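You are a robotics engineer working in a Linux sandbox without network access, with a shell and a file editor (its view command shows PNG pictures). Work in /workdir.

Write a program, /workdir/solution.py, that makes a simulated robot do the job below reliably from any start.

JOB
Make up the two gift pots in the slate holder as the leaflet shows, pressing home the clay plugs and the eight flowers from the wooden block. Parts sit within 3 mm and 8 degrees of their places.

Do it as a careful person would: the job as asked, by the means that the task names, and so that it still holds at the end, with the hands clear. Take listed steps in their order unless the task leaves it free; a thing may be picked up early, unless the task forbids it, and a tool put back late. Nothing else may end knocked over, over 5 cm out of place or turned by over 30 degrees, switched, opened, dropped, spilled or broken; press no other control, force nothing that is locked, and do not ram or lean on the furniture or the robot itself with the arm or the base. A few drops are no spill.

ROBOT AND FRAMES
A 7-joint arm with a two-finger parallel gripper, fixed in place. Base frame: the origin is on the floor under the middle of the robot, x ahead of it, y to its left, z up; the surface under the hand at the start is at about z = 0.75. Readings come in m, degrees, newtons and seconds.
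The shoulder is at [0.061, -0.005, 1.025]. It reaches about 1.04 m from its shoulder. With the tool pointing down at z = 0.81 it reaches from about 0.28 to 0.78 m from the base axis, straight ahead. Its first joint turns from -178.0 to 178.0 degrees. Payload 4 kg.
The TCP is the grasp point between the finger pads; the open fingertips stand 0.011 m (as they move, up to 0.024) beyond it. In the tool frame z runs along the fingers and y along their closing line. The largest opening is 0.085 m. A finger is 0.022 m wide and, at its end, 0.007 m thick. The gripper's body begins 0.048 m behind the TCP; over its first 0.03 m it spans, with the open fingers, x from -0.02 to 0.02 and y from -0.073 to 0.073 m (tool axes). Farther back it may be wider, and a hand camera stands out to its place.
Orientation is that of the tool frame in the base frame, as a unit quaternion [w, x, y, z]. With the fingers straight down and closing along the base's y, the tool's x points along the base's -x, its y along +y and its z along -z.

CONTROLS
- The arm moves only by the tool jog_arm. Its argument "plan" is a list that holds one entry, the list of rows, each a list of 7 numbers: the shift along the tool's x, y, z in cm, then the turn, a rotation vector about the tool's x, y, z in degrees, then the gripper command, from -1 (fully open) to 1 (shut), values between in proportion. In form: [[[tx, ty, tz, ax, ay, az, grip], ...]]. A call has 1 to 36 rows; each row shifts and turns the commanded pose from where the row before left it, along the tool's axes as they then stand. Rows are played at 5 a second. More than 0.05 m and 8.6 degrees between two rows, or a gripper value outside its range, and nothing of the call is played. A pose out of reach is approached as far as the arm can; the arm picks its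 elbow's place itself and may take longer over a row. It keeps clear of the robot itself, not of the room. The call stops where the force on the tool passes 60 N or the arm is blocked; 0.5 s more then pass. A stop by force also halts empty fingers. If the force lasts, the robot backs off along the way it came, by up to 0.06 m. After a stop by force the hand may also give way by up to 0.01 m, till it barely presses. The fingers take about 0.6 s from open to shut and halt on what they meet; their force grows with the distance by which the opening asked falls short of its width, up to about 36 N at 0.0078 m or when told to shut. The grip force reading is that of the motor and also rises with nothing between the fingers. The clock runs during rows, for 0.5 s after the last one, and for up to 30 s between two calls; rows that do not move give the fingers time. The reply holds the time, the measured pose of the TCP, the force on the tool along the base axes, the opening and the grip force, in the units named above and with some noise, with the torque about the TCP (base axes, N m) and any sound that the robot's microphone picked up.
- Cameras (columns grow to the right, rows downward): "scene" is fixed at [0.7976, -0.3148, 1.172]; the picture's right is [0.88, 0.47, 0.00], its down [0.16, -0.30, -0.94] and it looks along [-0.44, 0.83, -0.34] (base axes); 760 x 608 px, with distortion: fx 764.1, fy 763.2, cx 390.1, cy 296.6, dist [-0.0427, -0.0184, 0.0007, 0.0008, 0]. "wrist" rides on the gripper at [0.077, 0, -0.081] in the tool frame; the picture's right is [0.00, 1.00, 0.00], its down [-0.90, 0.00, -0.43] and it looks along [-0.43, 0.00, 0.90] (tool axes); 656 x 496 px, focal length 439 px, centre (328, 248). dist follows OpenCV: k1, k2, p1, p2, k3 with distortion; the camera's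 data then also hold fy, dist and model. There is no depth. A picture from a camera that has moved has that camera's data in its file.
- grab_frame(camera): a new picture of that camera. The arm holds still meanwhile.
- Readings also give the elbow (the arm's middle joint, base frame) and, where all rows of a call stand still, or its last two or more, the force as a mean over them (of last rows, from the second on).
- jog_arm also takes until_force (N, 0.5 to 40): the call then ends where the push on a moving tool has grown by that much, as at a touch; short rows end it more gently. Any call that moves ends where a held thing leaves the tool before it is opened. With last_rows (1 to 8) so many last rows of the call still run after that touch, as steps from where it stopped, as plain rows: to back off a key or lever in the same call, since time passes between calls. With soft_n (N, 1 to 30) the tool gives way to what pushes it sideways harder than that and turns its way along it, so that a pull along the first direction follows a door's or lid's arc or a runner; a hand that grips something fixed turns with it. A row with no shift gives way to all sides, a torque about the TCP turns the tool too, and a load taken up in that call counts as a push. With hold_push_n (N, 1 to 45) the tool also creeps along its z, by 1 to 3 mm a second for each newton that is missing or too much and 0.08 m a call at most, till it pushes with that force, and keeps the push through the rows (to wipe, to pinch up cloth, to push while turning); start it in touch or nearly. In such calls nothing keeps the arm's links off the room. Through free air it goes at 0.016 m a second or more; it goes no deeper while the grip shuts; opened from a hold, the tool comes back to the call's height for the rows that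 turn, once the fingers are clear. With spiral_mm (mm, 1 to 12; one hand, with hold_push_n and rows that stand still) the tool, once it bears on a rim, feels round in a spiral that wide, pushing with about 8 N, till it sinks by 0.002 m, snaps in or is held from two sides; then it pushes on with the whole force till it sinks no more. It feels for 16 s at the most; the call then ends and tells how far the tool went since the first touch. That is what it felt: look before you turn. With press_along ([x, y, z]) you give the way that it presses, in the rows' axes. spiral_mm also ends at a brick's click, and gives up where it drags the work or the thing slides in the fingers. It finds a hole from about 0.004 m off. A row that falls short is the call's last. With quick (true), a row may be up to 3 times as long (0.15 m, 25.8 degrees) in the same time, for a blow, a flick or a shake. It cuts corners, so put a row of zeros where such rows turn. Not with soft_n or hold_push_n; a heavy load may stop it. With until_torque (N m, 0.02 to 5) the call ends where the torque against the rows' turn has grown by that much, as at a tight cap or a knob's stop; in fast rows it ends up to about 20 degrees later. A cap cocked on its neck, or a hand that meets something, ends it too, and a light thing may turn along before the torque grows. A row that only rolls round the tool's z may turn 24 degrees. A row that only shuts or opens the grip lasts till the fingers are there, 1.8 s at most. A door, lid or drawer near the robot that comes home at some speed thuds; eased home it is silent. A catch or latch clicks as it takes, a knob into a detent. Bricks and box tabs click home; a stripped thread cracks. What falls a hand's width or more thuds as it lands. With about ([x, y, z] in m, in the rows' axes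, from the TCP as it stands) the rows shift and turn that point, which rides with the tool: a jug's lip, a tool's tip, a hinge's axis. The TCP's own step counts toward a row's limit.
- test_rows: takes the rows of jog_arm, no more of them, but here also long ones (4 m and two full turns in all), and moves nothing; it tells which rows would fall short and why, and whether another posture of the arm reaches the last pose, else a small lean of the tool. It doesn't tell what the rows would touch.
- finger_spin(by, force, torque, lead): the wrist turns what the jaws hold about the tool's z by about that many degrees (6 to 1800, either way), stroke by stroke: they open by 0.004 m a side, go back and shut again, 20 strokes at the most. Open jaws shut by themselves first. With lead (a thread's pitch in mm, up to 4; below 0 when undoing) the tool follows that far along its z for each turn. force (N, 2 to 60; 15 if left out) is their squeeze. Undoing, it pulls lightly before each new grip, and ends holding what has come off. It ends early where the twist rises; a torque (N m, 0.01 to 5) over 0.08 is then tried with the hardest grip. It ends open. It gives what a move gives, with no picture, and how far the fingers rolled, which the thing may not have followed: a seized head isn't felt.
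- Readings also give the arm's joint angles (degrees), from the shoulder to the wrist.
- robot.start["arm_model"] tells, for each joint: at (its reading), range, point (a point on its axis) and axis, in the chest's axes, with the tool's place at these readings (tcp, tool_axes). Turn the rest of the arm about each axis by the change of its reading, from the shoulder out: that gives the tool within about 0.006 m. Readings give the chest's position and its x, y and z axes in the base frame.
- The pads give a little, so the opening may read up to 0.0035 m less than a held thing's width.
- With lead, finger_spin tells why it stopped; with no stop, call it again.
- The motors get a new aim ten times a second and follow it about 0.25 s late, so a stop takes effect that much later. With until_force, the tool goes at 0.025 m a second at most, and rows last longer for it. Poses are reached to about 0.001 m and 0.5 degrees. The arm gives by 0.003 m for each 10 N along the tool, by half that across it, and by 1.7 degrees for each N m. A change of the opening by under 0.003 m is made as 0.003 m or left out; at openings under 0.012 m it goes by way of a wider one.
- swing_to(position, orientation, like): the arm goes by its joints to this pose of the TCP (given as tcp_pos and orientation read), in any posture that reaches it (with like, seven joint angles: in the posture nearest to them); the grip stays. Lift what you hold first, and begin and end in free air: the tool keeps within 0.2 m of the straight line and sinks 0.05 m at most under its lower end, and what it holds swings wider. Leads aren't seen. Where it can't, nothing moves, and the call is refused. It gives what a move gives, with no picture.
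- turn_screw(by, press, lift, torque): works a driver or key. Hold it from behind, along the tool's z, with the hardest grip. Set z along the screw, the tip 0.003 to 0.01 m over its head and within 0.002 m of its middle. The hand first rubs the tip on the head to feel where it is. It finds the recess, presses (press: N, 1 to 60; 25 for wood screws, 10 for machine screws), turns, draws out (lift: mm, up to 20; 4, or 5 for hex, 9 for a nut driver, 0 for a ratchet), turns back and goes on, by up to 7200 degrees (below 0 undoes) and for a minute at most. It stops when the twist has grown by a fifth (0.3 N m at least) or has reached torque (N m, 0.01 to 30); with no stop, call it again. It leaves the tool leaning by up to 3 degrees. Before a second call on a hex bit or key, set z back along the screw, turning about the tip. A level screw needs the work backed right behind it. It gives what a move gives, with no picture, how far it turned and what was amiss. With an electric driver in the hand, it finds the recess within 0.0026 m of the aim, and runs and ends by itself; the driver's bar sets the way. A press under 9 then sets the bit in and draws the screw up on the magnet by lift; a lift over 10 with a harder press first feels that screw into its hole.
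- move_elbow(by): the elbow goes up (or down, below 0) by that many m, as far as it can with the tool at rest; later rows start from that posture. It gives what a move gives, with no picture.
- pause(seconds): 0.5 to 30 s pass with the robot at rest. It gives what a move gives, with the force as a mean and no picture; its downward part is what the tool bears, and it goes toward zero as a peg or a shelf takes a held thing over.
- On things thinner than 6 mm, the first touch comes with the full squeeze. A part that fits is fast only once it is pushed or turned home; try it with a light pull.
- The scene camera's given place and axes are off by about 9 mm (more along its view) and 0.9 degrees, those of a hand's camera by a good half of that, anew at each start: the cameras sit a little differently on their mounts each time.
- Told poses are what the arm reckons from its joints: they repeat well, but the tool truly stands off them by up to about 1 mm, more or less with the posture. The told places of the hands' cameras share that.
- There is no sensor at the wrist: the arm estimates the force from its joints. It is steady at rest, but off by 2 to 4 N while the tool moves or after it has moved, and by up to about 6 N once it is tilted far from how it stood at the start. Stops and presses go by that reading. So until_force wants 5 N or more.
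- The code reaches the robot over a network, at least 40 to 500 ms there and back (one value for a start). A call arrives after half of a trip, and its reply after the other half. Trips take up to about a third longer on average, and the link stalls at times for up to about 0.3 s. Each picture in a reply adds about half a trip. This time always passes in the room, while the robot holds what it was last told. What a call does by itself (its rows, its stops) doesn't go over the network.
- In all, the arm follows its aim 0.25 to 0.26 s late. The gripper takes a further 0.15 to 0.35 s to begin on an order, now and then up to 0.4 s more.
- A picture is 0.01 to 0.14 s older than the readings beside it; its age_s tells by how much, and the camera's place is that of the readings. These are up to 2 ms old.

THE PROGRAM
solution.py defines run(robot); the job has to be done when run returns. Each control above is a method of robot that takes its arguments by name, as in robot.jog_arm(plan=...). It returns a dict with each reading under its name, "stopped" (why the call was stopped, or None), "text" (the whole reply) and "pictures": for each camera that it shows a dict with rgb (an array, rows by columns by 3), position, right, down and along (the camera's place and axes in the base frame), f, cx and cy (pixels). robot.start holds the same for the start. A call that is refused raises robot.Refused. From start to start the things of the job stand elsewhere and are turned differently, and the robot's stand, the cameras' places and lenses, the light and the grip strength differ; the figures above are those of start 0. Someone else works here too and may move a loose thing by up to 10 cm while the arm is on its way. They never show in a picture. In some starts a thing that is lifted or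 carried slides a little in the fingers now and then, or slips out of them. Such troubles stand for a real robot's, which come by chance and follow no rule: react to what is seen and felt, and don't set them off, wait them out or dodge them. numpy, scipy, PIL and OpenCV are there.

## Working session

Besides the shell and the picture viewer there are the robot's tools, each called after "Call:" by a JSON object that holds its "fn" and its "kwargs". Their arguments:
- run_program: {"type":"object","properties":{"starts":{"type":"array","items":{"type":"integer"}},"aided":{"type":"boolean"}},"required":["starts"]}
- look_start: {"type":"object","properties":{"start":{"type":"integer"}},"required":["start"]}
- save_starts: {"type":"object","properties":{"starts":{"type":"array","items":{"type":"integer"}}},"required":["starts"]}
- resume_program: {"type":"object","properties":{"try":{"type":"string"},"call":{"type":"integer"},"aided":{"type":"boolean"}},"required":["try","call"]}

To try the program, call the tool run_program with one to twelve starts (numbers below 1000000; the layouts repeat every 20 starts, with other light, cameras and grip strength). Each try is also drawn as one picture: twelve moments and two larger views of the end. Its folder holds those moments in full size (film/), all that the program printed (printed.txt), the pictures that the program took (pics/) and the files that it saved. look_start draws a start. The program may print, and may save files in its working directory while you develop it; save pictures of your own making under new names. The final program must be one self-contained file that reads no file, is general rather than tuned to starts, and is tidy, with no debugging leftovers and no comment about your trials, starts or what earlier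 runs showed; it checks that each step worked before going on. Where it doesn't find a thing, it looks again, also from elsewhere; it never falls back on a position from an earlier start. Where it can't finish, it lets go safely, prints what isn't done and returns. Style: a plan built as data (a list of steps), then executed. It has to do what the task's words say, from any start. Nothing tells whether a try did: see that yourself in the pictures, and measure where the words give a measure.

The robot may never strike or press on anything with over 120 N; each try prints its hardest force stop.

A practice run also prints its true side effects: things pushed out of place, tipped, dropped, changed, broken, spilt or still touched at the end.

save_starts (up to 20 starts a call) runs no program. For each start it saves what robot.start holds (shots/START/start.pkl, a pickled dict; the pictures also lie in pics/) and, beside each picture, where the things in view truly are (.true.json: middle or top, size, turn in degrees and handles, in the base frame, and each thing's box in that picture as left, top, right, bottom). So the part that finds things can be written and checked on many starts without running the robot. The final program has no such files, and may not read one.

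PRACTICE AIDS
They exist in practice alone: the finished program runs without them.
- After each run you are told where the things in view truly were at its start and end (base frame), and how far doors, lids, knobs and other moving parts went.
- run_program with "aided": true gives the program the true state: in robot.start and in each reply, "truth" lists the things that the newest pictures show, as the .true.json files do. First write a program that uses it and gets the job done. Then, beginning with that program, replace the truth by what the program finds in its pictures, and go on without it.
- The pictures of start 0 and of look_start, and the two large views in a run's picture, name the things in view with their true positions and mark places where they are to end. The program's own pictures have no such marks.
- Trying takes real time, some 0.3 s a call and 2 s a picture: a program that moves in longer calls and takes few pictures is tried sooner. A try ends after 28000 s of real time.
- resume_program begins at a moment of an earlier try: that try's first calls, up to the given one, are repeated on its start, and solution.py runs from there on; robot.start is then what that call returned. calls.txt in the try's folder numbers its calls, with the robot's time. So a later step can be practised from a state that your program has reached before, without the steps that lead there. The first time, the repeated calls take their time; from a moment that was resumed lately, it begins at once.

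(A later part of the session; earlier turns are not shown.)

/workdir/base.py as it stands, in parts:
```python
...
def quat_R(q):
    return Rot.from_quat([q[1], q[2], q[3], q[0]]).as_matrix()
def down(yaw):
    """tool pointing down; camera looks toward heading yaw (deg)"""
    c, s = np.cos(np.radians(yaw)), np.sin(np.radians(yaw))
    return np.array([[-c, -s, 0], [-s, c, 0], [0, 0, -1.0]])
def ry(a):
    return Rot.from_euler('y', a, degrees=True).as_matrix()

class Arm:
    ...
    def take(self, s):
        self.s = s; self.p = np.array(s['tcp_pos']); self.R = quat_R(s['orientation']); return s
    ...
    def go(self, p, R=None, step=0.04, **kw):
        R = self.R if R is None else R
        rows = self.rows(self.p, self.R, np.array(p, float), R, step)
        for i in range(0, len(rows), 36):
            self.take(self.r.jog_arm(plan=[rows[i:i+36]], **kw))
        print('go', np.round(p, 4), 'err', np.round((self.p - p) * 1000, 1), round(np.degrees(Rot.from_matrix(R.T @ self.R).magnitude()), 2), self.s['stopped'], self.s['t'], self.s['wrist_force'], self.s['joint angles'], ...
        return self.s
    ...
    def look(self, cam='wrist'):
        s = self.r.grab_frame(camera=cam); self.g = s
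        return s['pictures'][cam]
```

View /workdir/v/l1.png

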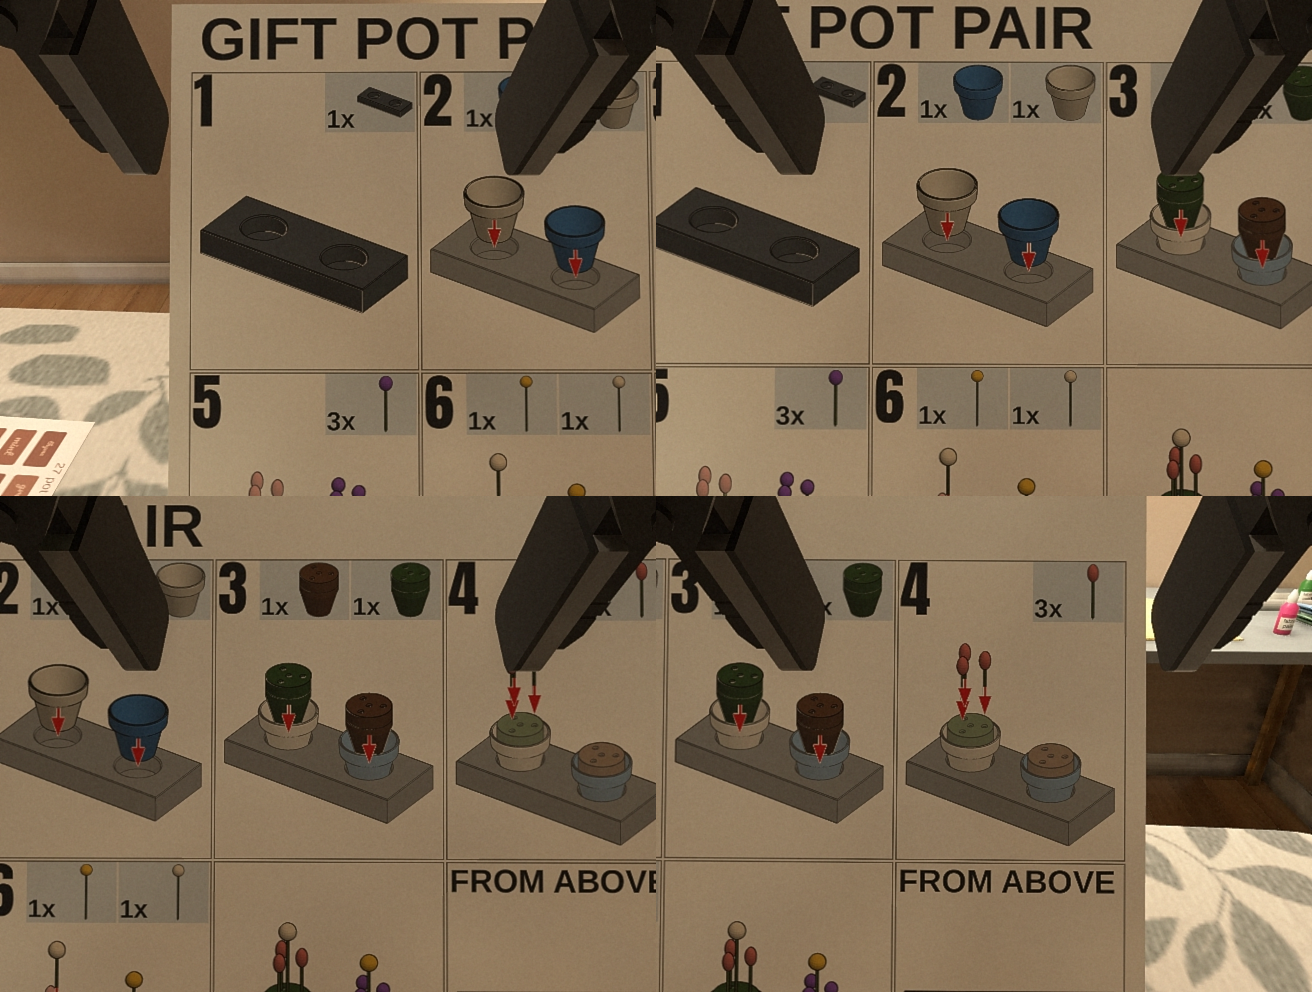

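View /workdir/v/l2.png

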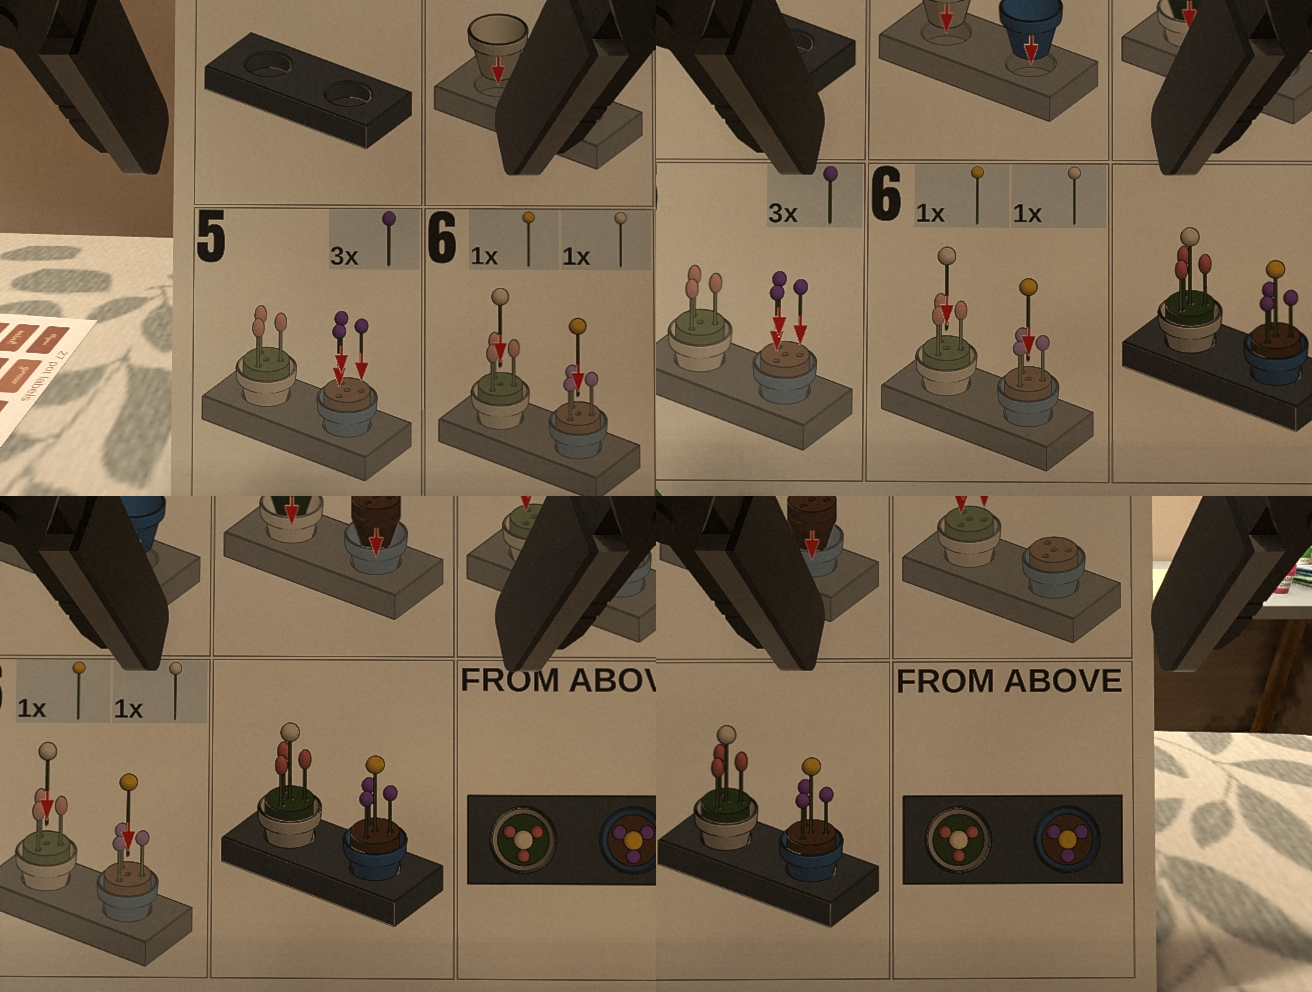

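View /workdir/v/l3.png

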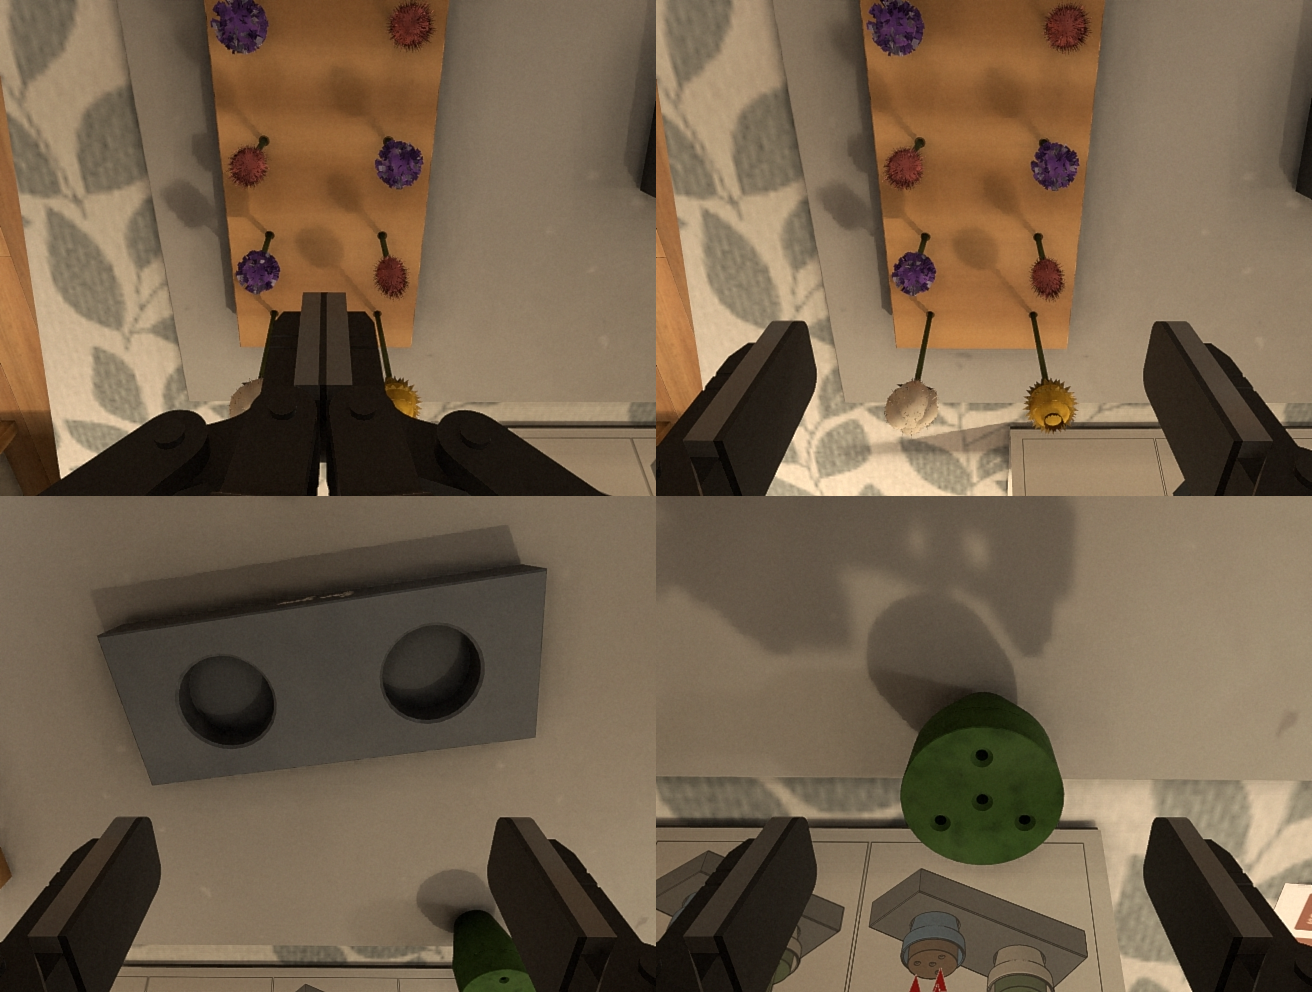

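View /workdir/runs/003_start5/film.png

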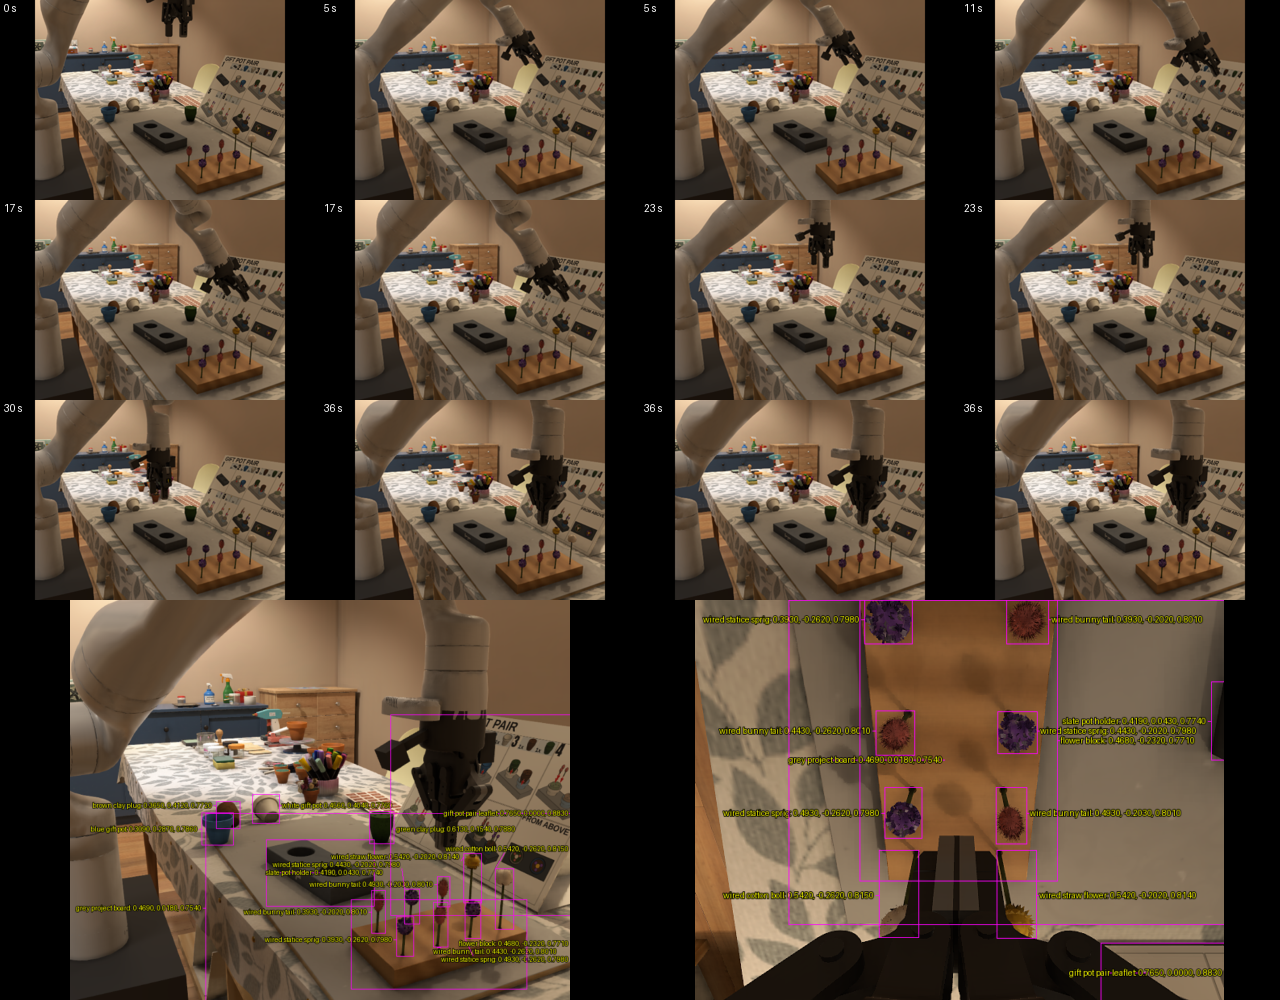

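```bash
cd /workdir; python3 -c "
import json,pickle,numpy as np
from base import *
for i in range(20):
    s=pickle.load(open(f'shots/{i}/start.pkl','rb'))
    w=s['pictures']['wrist']; c=s['pictures']['scene']
    R=quat_R(s['orientation'])
    print(i,s['joint angles'],s['elbow'],w['f'],w['cx'],w['cy'],w.get('dist'),w['rgb'].shape[:2],np.round(R.T@(w['position']-s['tcp_pos']),4),c['f'],c['rgb'].shape[:2],c.get('model'))
"; cat runs/003_start5/calls.txt | head -8
```

```text
0 [7.6, 11.3, -30.2, 89.2, 5.7, 81.0, 141.8] [0.1389, 0.0039, 1.438] 438.8 328.0 248.0 None (496, 656) [ 0.0763 -0.0001 -0.0816] 764.1 (608, 760) radial
1 [126.8, -40.4, 81.1, 91.0, 40.0, 95.0, 135.7] [0.229, -0.2079, 1.3488] 438.8 328.0 248.0 None (496, 656) [ 0.0763  0.0001 -0.0812] 732.7 (608, 760) radial
2 [95.6, 9.9, -1.2, 93.3, 0.2, 76.8, 83.1] [0.0579, 0.0728, 1.4391] 438.8 328.0 248.0 None (496, 656) [ 0.0763  0.0003 -0.0813] 790.4 (608, 760) radial
3 [83.6, 26.4, 1.2, 78.3, -0.5, 75.2, 97.6] [0.0861, 0.1859, 1.4019] 438.8 328.0 248.0 None (496, 656) [ 0.0766 -0.0001 -0.0815] 737.9 (608, 760) radial
4 [-7.5, 18.2, -40.5, 80.1, 11.8, 86.0, 147.6] [0.1848, -0.0228, 1.4259] 438.8 328.0 248.0 None (496, 656) [ 0.0768  0.0005 -0.0811] 790.4 (608, 760) radial
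5 [124.1, -37.2, 81.7, 84.0, 37.4, 99.7, 142.9] [0.2081, -0.2001, 1.3641] 438.8 328.0 248.0 None (496, 656) [ 0.0759  0.0002 -0.0813] 790.4 (608, 760) radial
6 [125.4, -41.8, 78.8, 84.7, 41.8, 101.4, 139.6] [0.228, -0.219, 1.3429] 438.8 328.0 248.0 None (496, 656) [ 0.0763  0.0002 -0.0814] 693.8 (608, 760) radial
7 [30.1, 26.1, -9.6, 71.7, 4.2, 82.4, 140.8] [0.2219, 0.087, 1.4029] 438.8 328.0 248.0 None (496, 656) [ 0.0773  0.0003 -0.0814] 666.9 (608, 760) radial
8 [76.4, 19.7, 0.0, 87.7, 0.0, 72.5, 103.6] [0.099, 0.137, 1.4209] 438.8 328.0 248.0 None (496, 656) [ 0.0763 -0.     -0.0814] 777.6 (608, 760) radial
9 [89.8, 21.8, -2.1, 84.7, 0.8, 73.5, 88.1] [0.066, 0.1562, 1.4159] 438.8 328.0 248.0 None (496, 656) [ 0.0773 -0.0006 -0.081 ] 712.2 (608, 760) radial
10 [95.3, 26.0, -5.6, 78.7, 2.5, 75.3, 79.0] [0.048, 0.184, 1.4028] 438.8 328.0 248.0 None (496, 656) [ 0.0762 -0.0006 -0.0816] 786.1 (608, 760) radial
11 [66.7, 16.9, -1.3, 85.2, 0.4, 77.7, 111.8] [0.113, 0.11, 1.4269] 438.8 328.0 248.0 None (496, 656) [ 0.0765  0.0009 -0.0815] 764.0 (608, 760) radial
12 [0.5, 9.8, -36.4, 84.3, 5.8, 87.9, 143.4] [0.1279, -0.0059, 1.44] 438.8 328.0 248.0 None (496, 656) [ 0.0768  0.0004 -0.0814] 663.5 (608, 760) radial
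13 [-6.3, 15.6, -36.7, 79.6, 9.2, 87.8, 150.2] [0.1679, -0.019, 1.4311] 438.8 328.0 248.0 None (496, 656) [ 0.0777 -0.0004 -0.0816] 748.0 (608, 760) radial
14 [49.7, 20.9, 1.1, 83.1, -0.4, 76.0, 131.5] [0.1612, 0.111, 1.418] 438.8 328.0 248.0 None (496, 656) [ 0.0771 -0.0002 -0.0812] 689.5 (608, 760) radial
15 [-48.3, 42.0, -94.6, 87.0, 42.1, 95.3, 136.9] [0.235, -0.215, 1.3419] 438.8 328.0 248.0 None (496, 656) [ 0.0764 -0.0002 -0.0813] 790.4 (608, 760) radial
16 [3.1, 15.4, -31.2, 83.2, 7.9, 83.6, 145.7] [0.1679, -0.0, 1.4312] 438.8 328.0 248.0 None (496, 656) [ 0.0776  0.0002 -0.0813] 790.4 (608, 760) radial
17 [-31.7, 24.3, -71.0, 78.5, 22.9, 93.0, 143.7] [0.197, -0.096, 1.4109] 438.8 328.0 248.0 None (496, 656) [ 0.0764  0.0005 -0.0812] 710.1 (608, 760) radial
18 [95.9, 22.7, -0.7, 84.3, 0.3, 73.0, 83.4] [0.0491, 0.162, 1.413] 438.8 328.0 248.0 None (496, 656) [ 0.0763 -0.0006 -0.0815] 790.4 (608, 760) radial
19 [-5.2, 27.0, 34.8, 75.2, -15.1, 82.3, -141.0] [0.2529, -0.024, 1.398] 438.8 328.0 248.0 None (496, 656) [ 0.0779 -0.0001 -0.0814] 790.4 (608, 760) radial
1 1.8 s jog_arm
2 2.1 s grab_frame
3 5.0 s jog_arm
4 5.3 s grab_frame
5 7.8 s jog_arm
6 8.2 s grab_frame
7 10.5 s jog_arm
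8 10.9 s grab_frame
```

```bash
cd /workdir; cat base.py > solution.py; cat >> solution.py <<'EOF'
def run(robot):
    a = Arm(robot)
    log = []
    def rec(tag):
        p = a.look(); log.append((tag, {k: v for k, v in a.s.items() if k != 'pictures'}, p))
        Rc = np.column_stack([p['right'], p['down'], p['along']])
        print('   cam in tool', np.round(a.R.T @ (p['position'] - a.p) * 1000, 2), np.round(Rot.from_matrix(a.R.T @ Rc).as_rotvec(degrees=True), 2), p['age_s'])
    def show(tag):
        print(tag, np.round(a.p * 1000, 1), a.s['orientation'], a.s['wrist_force'], a.s['t'], a.s['joint angles'])
    g = np.array([0.477, 0.253, 0.87])
    s = robot.swing_to(position=[0.477, 0.253, 1.0], orientation=[0, 1, 0, 0], like=[31, 25, 0, 85, 0, 70, -31]); a.take(s); print(s['text'])
    a.go(g, down(180))
    for i in range(3):
        a.take(robot.jog_arm(plan=[[[0]*6+[-1]]])); show('zero')
    a.take(robot.pause(seconds=1)); show('pause')
    for ax in range(3):
        for d in [0.03, 0.03, 0.03, 0.03, -0.1, -0.1, 0.08]:
            row = [0]*6+[-1]; row[ax] = d
            a.take(robot.jog_arm(plan=[[row]])); show(f'step {ax} {d}')
    for h in [180, 240, 300, 240, 180, 120]:
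        a.go(g, down(h)); rec(('plug', h))
    a.go(g + [0, 0, 0.06], down(180)); rec(('plug', 'hi'))
    a.go(g + [-0.05, 0, 0.0], down(180)); rec(('plug', 'over'))
    a.go(g + [0, 0, 0.0], down(180) @ ry(-30)); rec(('plug', 'tilt'))
    a.go(g + [0.06, 0, -0.04], down(180) @ ry(-50)); rec(('plug', 'tilt2'))
    a.go([0.45, 0.3, 0.93], down(180))
    a.go([0.44, 0.391, 0.87], down(180)); rec(('pot', 'top'))
    a.go([0.51, 0.391, 0.84], down(180) @ ry(-50)); rec(('pot', 'side'))
    a.go([0.45, 0.3, 0.95], down(180))
    a.go([0.36, 0.053, 0.92], down(195)); rec(('holder', 'top'))
    a.go([0.38, 0.053, 0.89], down(105)); rec(('holder', 'top2'))
    a.go([0.42, -0.14, 0.96], down(90)); rec(('block', 'top'))
    a.go([0.49, -0.19, 0.92], down(90) @ ry(-45)); rec(('block', 'side'))
    pickle.dump(log, open('log.pkl', 'wb'))
EOF
```

```text
(no output)
```

Call:
{"fn": "run_program", "kwargs": {"starts": [13]}}

```text
start 13: the program ran to its end; ended at 89 s after 61 calls; force stops 0; side effects: none; picture: runs/004_start13/film.png
truly, at the start (base frame, m): slate pot holder middle [0.382, 0.053, 0.774], turned -75.0 degrees; white gift pot middle [0.457, 0.391, 0.786], turned 165.0 degrees; blue gift pot middle [0.32, 0.383, 0.786], turned -167.0 degrees; green clay plug middle [0.477, 0.253, 0.788], turned 180.0 degrees; wired bunny tail middle [0.4, -0.117, 0.801], turned -90.0 degrees; wired bunny tail middle [0.45, -0.178, 0.801], turned -90.0 degrees; wired bunny tail middle [0.5, -0.118, 0.801], turned -90.0 degrees; wired cotton boll middle [0.549, -0.178, 0.815], turned -90.0 degrees; brown clay plug middle [0.597, 0.164, 0.788], turned 132.0 degrees; wired statice sprig middle [0.4, -0.177, 0.798], turned -90.0 degrees; wired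 statice sprig middle [0.45, -0.118, 0.798], turned -90.0 degrees; wired statice sprig middle [0.5, -0.178, 0.798], turned -90.0 degrees; wired straw flower middle [0.549, -0.118, 0.814], turned -90.0 degrees; grey project board middle [0.476, 0.103, 0.754], turned -90.0 degrees; gift pot pair leaflet middle [0.765, 0.05, 0.883], turned -90.0 degrees; flower block middle [0.475, -0.147, 0.771], turned -90.0 degrees
truly, at the end (base frame, m): slate pot holder middle [0.382, 0.053, 0.774], turned -75.0 degrees; white gift pot middle [0.52, 0.377, 0.786], turned 167.0 degrees; blue gift pot middle [0.32, 0.383, 0.786], turned -167.0 degrees; green clay plug middle [0.477, 0.253, 0.788], turned 180.0 degrees; wired bunny tail middle [0.4, -0.117, 0.801], turned -90.0 degrees; wired bunny tail middle [0.45, -0.178, 0.801], turned -90.0 degrees; wired bunny tail middle [0.5, -0.118, 0.801], turned -90.0 degrees; wired cotton boll middle [0.549, -0.178, 0.815], turned -90.0 degrees; brown clay plug middle [0.597, 0.164, 0.788], turned 132.0 degrees; wired statice sprig middle [0.4, -0.177, 0.798], turned -90.0 degrees; wired statice sprig middle [0.45, -0.118, 0.798], turned -90.0 degrees; wired statice sprig middle [0.5, -0.178, 0.798], turned -90.0 degrees; wired straw flower middle [0.549, -0.118, 0.814], turned -90.0 degrees; flower block middle [0.475, -0.147, 0.771], turned -90.0 degrees; grey project board middle [0.476, 0.103, 0.754], turned -90.0 degrees; gift pot pair leaflet middle [0.765, 0.05, 0.883], turned -90.0 degrees
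2  0.4] 0.34 None 52.6 [0.0, 0.3, -0.5] [32.5, 34.3, 1.9, 93.4, -1.2, 52.2, -30.4] []
   cam in tool [ 76.33   0.36 -81.49] [-20.04 -20.13  88.26] 0.08
go [0.477 0.253 0.87 ] err [ 0.2  0.  -0.4] 0.32 None 55.6 [0.4, -1.8, 1.1] [42.1, 35.0, 17.5, 93.7, -12.8, 53.2, -79.8] []
   cam in tool [ 76.89  -0.27 -81.22] [-20.11 -19.94  88.25] 0.089
go [0.477 0.253 0.93 ] err [ 0.7  0.  -0.3] 0.4 None 58.6 [-0.3, -1.0, -1.2] [32.9, 30.1, 2.7, 88.3, -1.3, 61.5, -29.8] []
   cam in tool [ 76.03   0.53 -81.5 ] [-19.97 -20.23  88.44] 0.085
go [0.427 0.253 0.87 ] err [-0.6  0.5 -0.7] 0.28 None 60.5 [-0.3, -0.7, 0.2] [36.2, 30.1, 2.2, 101.7, -1.1, 48.2, -33.5] []
   cam in tool [ 76.36   0.88 -81.54] [-20.03 -20.18  88.46] 0.076
go [0.477 0.253 0.87 ] err [ 0.8 -0.2  0.7] 0.23 None 62.6 [-0.8, -0.3, -1.5] [21.3, 54.3, -5.4, 60.8, -8.2, 92.3, -24.0] []
   cam in tool [ 76.38   0.82 -79.7 ] [-20.12 -20.55  88.19] 0.073
go [0.537 0.253 0.83 ] err [-21.   -0.5  13. ] 6.69 None 65.1 [-0.6, -0.3, -2.2] [15.9, 76.5, -23.9, 26.7, 3.0, 117.4, -29.6] []
   cam in tool [ 76.5    0.13 -80.96] [-20.   -20.08  88.29] 0.073
go [0.45 0.3  0.93] err [ 0.2 -0.1 -0.3] 0.43 None 67.9 [1.2, -2.2, 0.2] [24.3, 32.7, -21.3, 86.6, 13.0, 63.3, -48.6] []
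go [0.44  0.391 0.87 ] err [0.1 0.4 0.2] 0.43 None 70.1 [0.0, -2.0, 0.2] [34.8, 42.8, -19.2, 79.6, 14.6, 59.9, -56.7] []
   cam in tool [ 76.18   0.46 -81.11] [-20.02 -20.03  88.39] 0.069
go [0.51  0.391 0.84 ] err [-20.2  -0.6   8.2] 14.0 None 73.7 [-1.2, -0.8, -0.2] [30.2, 79.4, -24.1, 13.4, 1.1, 117.1, -40.7] []
   cam in tool [ 76.54   0.2  -80.95] [-20.04 -20.1   88.37] 0.091
go [0.45 0.3  0.95] err [-0.8  0.5  0.6] 0.16 None 76.6 [1.0, 0.1, 0.2] [23.5, 31.4, -22.8, 84.8, 12.9, 66.4, -48.4] []
go [0.36  0.053 0.92 ] err [-0.5  0.4 -0.5] 0.24 None 79.0 [-1.3, -0.7, 0.4] [-10.8, 11.2, -23.7, 121.7, 5.8, 48.2, -1.2] []
   cam in tool [ 76.66   0.1  -81.06] [-20.17 -20.13  88.41] 0.09
go [0.38  0.053 0.89 ] err [ 1.2  0.  -1. ] 0.42 None 82.8 [0.9, -2.0, 0.4] [3.9, 16.0, -6.6, 121.5, 2.9, 42.9, -87.6] []
   cam in tool [ 77.41   1.75 -81.33] [-20.02 -19.99  88.38] 0.088
go [ 0.42 -0.14  0.96] err [-0.2 -0.5  0.5] 0.28 None 85.4 [-0.5, -0.6, -0.4] [-18.1, 15.8, 4.7, 104.8, -1.8, 59.5, -66.7] []
   cam in tool [ 77.07   0.25 -81.42] [-20.01 -19.83  88.29] 0.094
go [ 0.49 -0.19  0.92] err [0.4 0.6 0.3] 0.39 None 88.1 [0.9, -0.5, -0.9] [-45.1, 49.9, -3.2, 70.1, -28.8, 93.2, -40.3] []
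   cam in tool [ 77.57   1.37 -81.54] [-20.08 -20.13  88.55] 0.067
```

```bash
cd /workdir; head -52 runs/004_start13/printed.txt | cut -c1-170; ls runs/004_start13; cat > util.py <<'EOF'
import cv2, numpy as np
def sheet(ims, path, cols=3, scale=1.0):
    ims=[cv2.resize(i,None,fx=scale,fy=scale,interpolation=cv2.INTER_AREA if scale<1 else cv2.INTER_CUBIC) for i in ims]
    h=max(i.shape[0] for i in ims); w=max(i.shape[1] for i in ims)
    rows=(len(ims)+cols-1)//cols
    out=np.zeros((rows*h,cols*w,3),np.uint8)
    for k,i in enumerate(ims):
        if i.ndim==2: i=np.dstack([i]*3)
        out[k//cols*h:k//cols*h+i.shape[0],k%cols*w:k%cols*w+i.shape[1]]=i
    cv2.imwrite(path,out[:,:,::-1])
EOF
python3 -c "
import pickle
from util import *
L=pickle.load(open('runs/004_start13/log.pkl','rb'))
sheet([l[2]['rgb'] for l in L],'v/a.png',4,0.6)
"
```

```text
t: 9.9
tcp_pos: [0.4768, 0.2523, 0.9999]
orientation: [0.001, 1.0, 0.003, -0.001]
wrist_force: [0.3, -1.5, -0.2]
wrist_torque: [0.38, 0.02, -0.12]
gripper_width: 0.0853
gripper_force: 0.1
joint angles: [31.6, 26.4, 0.8, 80.6, -0.4, 73.1, -30.5]
elbow: [0.222, 0.0931, 1.4019]
chest position: [-0.0001, -0.0001, 1.0247]
chest axes: [[1.0, 0.0, 0.0], [0.0, 1.0, 0.0], [0.0, 0.0, 1.0]]
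go [0.477 0.253 0.87 ] err [ 0.1  1.1 -0.4] 0.34 None 11.7 [0.7, -0.9, 1.0] [32.6, 34.7, 2.1, 92.8, -1.5, 52.7, -30.1] []
zero [477.2 254.  870. ] [0.001, 1.0, -0.002, -0.001] [0.7, -0.8, 0.8] 12.7 [32.6, 34.6, 2.1, 92.9, -1.5, 52.6, -30.1]
zero [477.1 254.  869.9] [0.001, 1.0, -0.002, -0.001] [0.7, -0.8, 0.8] 13.8 [32.6, 34.7, 2.1, 92.8, -1.5, 52.6, -30.1]
zero [477.2 254.  869.9] [0.001, 1.0, -0.002, -0.001] [0.8, -0.8, 0.8] 14.9 [32.6, 34.6, 2.1, 92.8, -1.5, 52.6, -30.1]
pause [477.1 254.  869.9] [0.001, 1.0, -0.002, -0.001] [0.7, -0.7, 0.8] 16.7 [32.6, 34.6, 2.1, 92.8, -1.5, 52.6, -30.1]
step 0 0.03 [477.9 253.7 869.9] [0.001, 1.0, -0.002, -0.001] [0.7, -1.0, 0.3] 17.8 [32.5, 34.7, 2.1, 92.7, -1.5, 52.7, -30.0]
step 0 0.03 [477.8 253.8 869.8] [0.001, 1.0, -0.002, -0.001] [0.7, -0.9, 0.3] 18.8 [32.5, 34.7, 2.1, 92.7, -1.5, 52.7, -30.0]
step 0 0.03 [477.8 253.8 869.9] [0.001, 1.0, -0.002, -0.001] [0.7, -0.9, 0.3] 19.9 [32.5, 34.7, 2.1, 92.7, -1.5, 52.7, -30.0]
step 0 0.03 [478.6 254.  869.9] [0.001, 1.0, -0.002, -0.001] [-0.2, -1.3, 0.3] 21.0 [32.5, 34.8, 2.1, 92.5, -1.5, 52.9, -30.0]
step 0 -0.1 [477.9 253.8 870.3] [0.001, 1.0, -0.002, 0.0] [0.1, -0.9, 0.0] 22.0 [32.5, 34.6, 2.1, 92.8, -1.5, 52.7, -30.1]
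step 0 -0.1 [476.8 254.3 869.8] [0.001, 1.0, -0.002, -0.001] [0.2, -0.4, -0.6] 23.1 [32.6, 34.6, 2.1, 92.9, -1.5, 52.6, -30.2]
step 0 0.08 [477.8 253.8 870.2] [0.001, 1.0, -0.002, -0.001] [0.9, -0.5, -1.3] 24.2 [32.5, 34.7, 2.1, 92.7, -1.5, 52.7, -30.1]
step 1 0.03 [477.7 253.7 870. ] [0.001, 1.0, -0.002, -0.001] [0.9, -0.4, -1.3] 25.3 [32.5, 34.7, 2.1, 92.7, -1.5, 52.7, -30.1]
step 1 0.03 [477.7 253.7 870. ] [0.001, 1.0, -0.002, -0.001] [0.9, -0.4, -1.3] 26.4 [32.5, 34.7, 2.1, 92.7, -1.5, 52.7, -30.1]
step 1 0.03 [477.3 252.6 870. ] [0.001, 1.0, -0.002, -0.001] [1.0, -0.3, -0.8] 27.5 [32.4, 34.6, 2.1, 92.9, -1.5, 52.6, -30.0]
step 1 0.03 [477.3 252.7 870.1] [0.001, 1.0, -0.002, -0.001] [1.0, -0.3, -0.8] 28.5 [32.4, 34.6, 2.1, 92.9, -1.5, 52.6, -30.0]
step 1 -0.1 [477.8 253.7 870.2] [0.001, 1.0, -0.002, -0.001] [1.0, 0.1, -0.7] 29.6 [32.5, 34.7, 2.1, 92.7, -1.5, 52.7, -30.1]
step 1 -0.1 [477.3 255.1 870.2] [0.001, 1.0, -0.002, -0.001] [0.1, -0.4, -0.4] 30.7 [32.7, 34.7, 2.1, 92.7, -1.5, 52.7, -30.2]
step 1 0.08 [477.8 253.5 870. ] [0.001, 1.0, -0.002, -0.001] [0.7, 0.5, 0.1] 31.7 [32.5, 34.7, 2.1, 92.8, -1.5, 52.7, -30.1]
step 2 0.03 [477.8 253.6 870.2] [0.001, 1.0, -0.002, -0.001] [0.7, 0.5, 0.1] 32.8 [32.5, 34.7, 2.1, 92.8, -1.5, 52.7, -30.1]
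step 2 0.03 [477.8 253.6 870.2] [0.001, 1.0, -0.002, -0.001] [0.7, 0.5, 0.1] 33.8 [32.5, 34.7, 2.1, 92.8, -1.5, 52.7, -30.1]
step 2 0.03 [477.6 253.7 868.9] [0.001, 1.0, -0.002, -0.001] [0.2, -0.4, 0.0] 35.0 [32.5, 34.8, 2.1, 92.8, -1.5, 52.5, -30.1]
step 2 0.03 [477.6 253.7 869. ] [0.001, 1.0, -0.002, -0.001] [0.2, -0.3, 0.1] 36.0 [32.5, 34.8, 2.1, 92.8, -1.5, 52.5, -30.1]
step 2 -0.1 [477.7 253.5 870. ] [0.001, 1.0, -0.002, -0.001] [0.1, 0.1, 0.0] 37.1 [32.5, 34.7, 2.1, 92.8, -1.5, 52.7, -30.1]
step 2 -0.1 [477.6 253.7 871. ] [0.001, 1.0, -0.002, -0.001] [-0.9, -0.3, -0.4] 38.2 [32.5, 34.6, 2.1, 92.7, -1.5, 52.8, -30.1]
step 2 0.08 [477.5 253.8 870.1] [0.001, 1.0, -0.002, -0.001] [-0.9, -0.6, -1.2] 39.3 [32.5, 34.7, 2.1, 92.8, -1.5, 52.7, -30.1]
go [0.477 0.253 0.87 ] err [ 0.5 -0.3  0. ] 0.62 None 40.3 [-0.4, 0.3, -0.5] [32.1, 34.3, 1.9, 93.4, -1.7, 51.9, -29.7] []
   cam in tool [ 7.603e+01 -1.000e-02 -8.130e+01] [-20.19 -20.08  88.28] 0.08
go [0.477 0.253 0.87 ] err [-0.6  0.7 -0.7] 0.49 None 43.4 [1.1, -0.7, -0.3] [22.4, 35.7, -14.0, 92.6, 10.5, 53.1, 20.2] []
   cam in tool [ 75.83   0.21 -81.28] [-19.86 -20.12  88.58] 0.09
go [0.477 0.253 0.87 ] err [ 0.  -0.3  0.4] 0.2 None 46.4 [0.4, -1.9, 0.1] [12.4, 38.3, -30.0, 92.4, 22.2, 55.2, 69.9] []
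   cam in tool [ 76.75  -0.26 -81.62] [-19.9  -20.05  88.57] 0.092
go [0.477 0.253 0.87 ] err [ 0.   0.1 -0.1] 0.28 None 49.4 [1.1, -1.3, -0.4] [21.9, 35.7, -14.3, 92.4, 10.2, 53.3, 20.4] []
   cam in tool [ 76.23  -0.19 -81.09] [-19.84 -20.03  88.32] 0.078
go [0.477 0.253 0.87 ] err [-0.6 -0.2  0.4] 0.34 None 52.6 [0.0, 0.3, -0.5] [32.5, 34.3, 1.9, 93.4, -1.2, 52.2, -30.4] []
   cam in tool [ 76.33   0.36 -81.49] [-20.04 -20.13  88.26] 0.08
go [0.477 0.253 0.87 ] err [ 0.2  0.  -0.4] 0.32 None 55.6 [0.4, -1.8, 1.1] [42.1, 35.0, 17.5, 93.7, -12.8, 53.2, -79.8] []
   cam in tool [ 76.89  -0.27 -81.22] [-20.11 -19.94  88.25] 0.089
go [0.477 0.253 0.93 ] err [ 0.7  0.  -0.3] 0.4 None 58.6 [-0.3, -1.0, -1.2] [32.9, 30.1, 2.7, 88.3, -1.3, 61.5, -29.8] []
   cam in tool [ 76.03   0.53 -81.5 ] [-19.97 -20.23  88.44] 0.085
go [0.427 0.253 0.87 ] err [-0.6  0.5 -0.7] 0.28 None 60.5 [-0.3, -0.7, 0.2] [36.2, 30.1, 2.2, 101.7, -1.1, 48.2, -33.5] []
calls.txt
film
film.png
log.pkl
pics
printed.txt
solution.py
```

View /workdir/v/a.png

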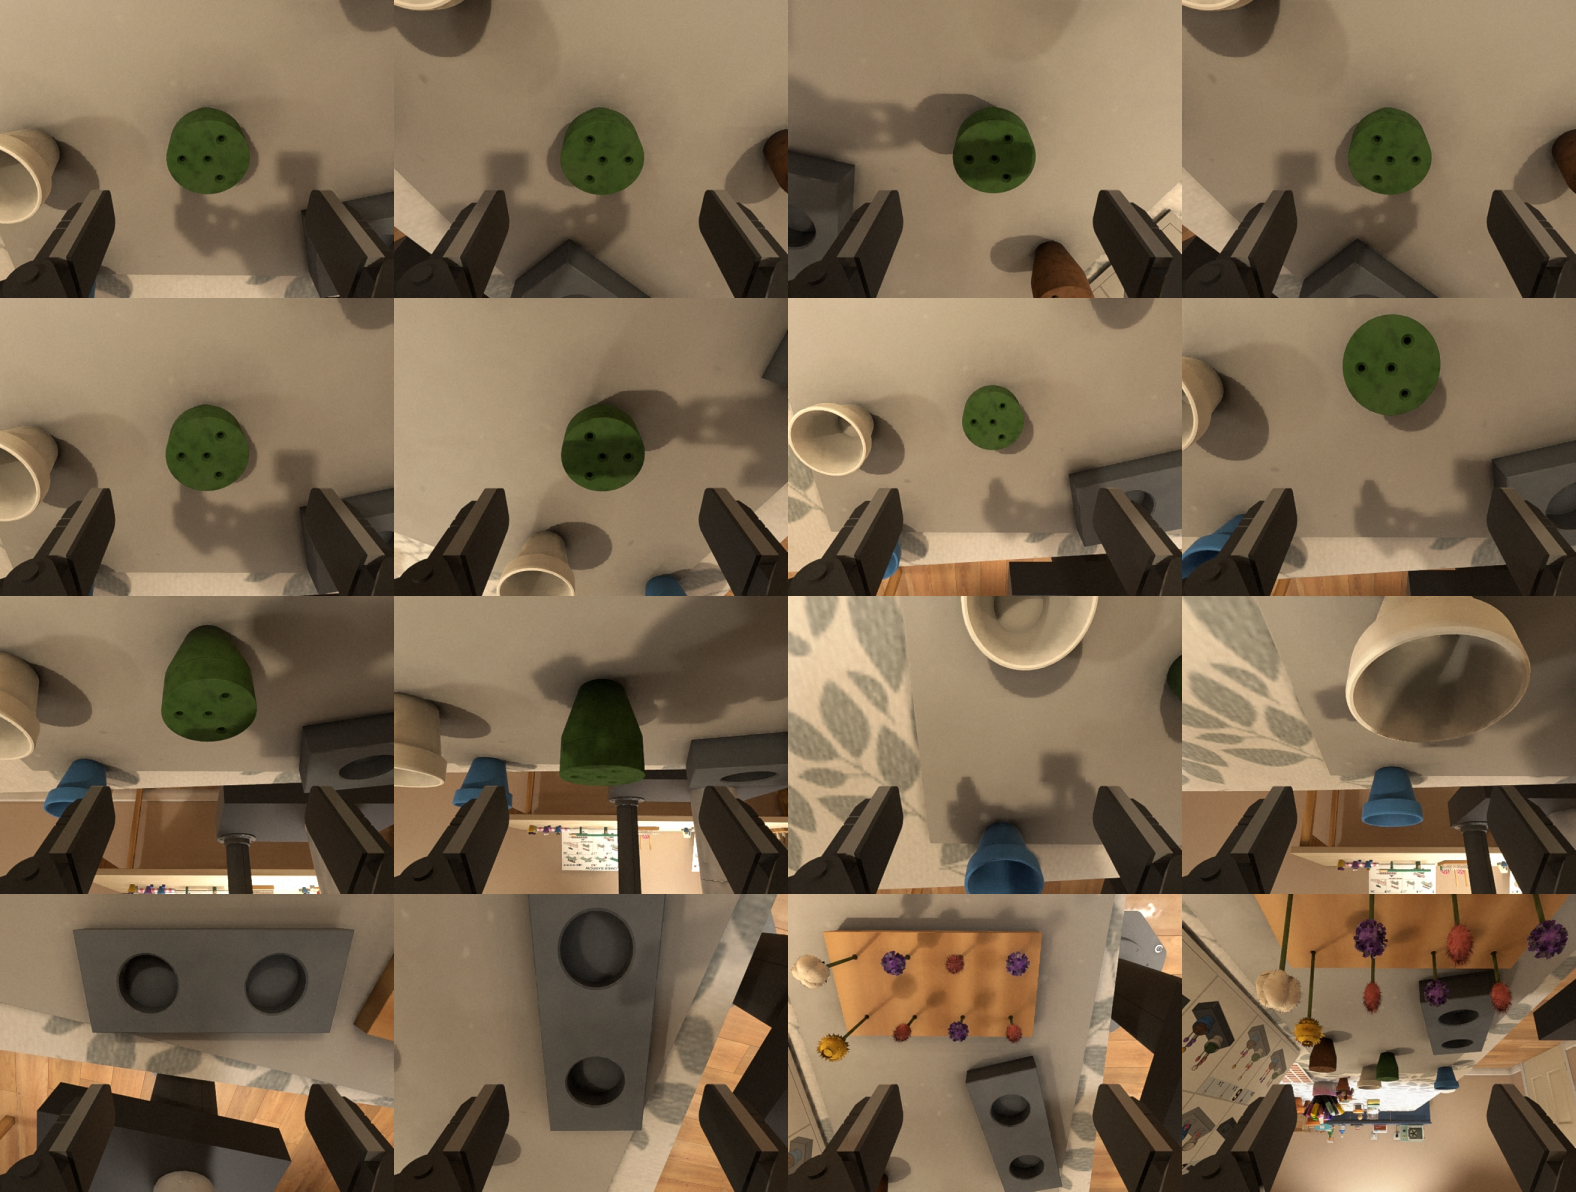

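```bash
cd /workdir; python3 -c "
import pickle
from util import *
L=pickle.load(open('runs/004_start13/log.pkl','rb'))
def g(i): return (255*(i/255.)**0.6).astype(np.uint8)
ims=[g(L[0][2]['rgb'][170:330,265:425]),g(L[7][2]['rgb'][30:190,268:428]),g(L[5][2]['rgb'][170:330,265:425]),g(L[12][2]['rgb'][70:230,165:325]),g(L[0][2]['rgb'][300:460,60:220]),g(L[0][2]['rgb'][300:460,490:650])]
sheet(ims,'v/a.png',3,3)
"
```

```text
(no output)
```

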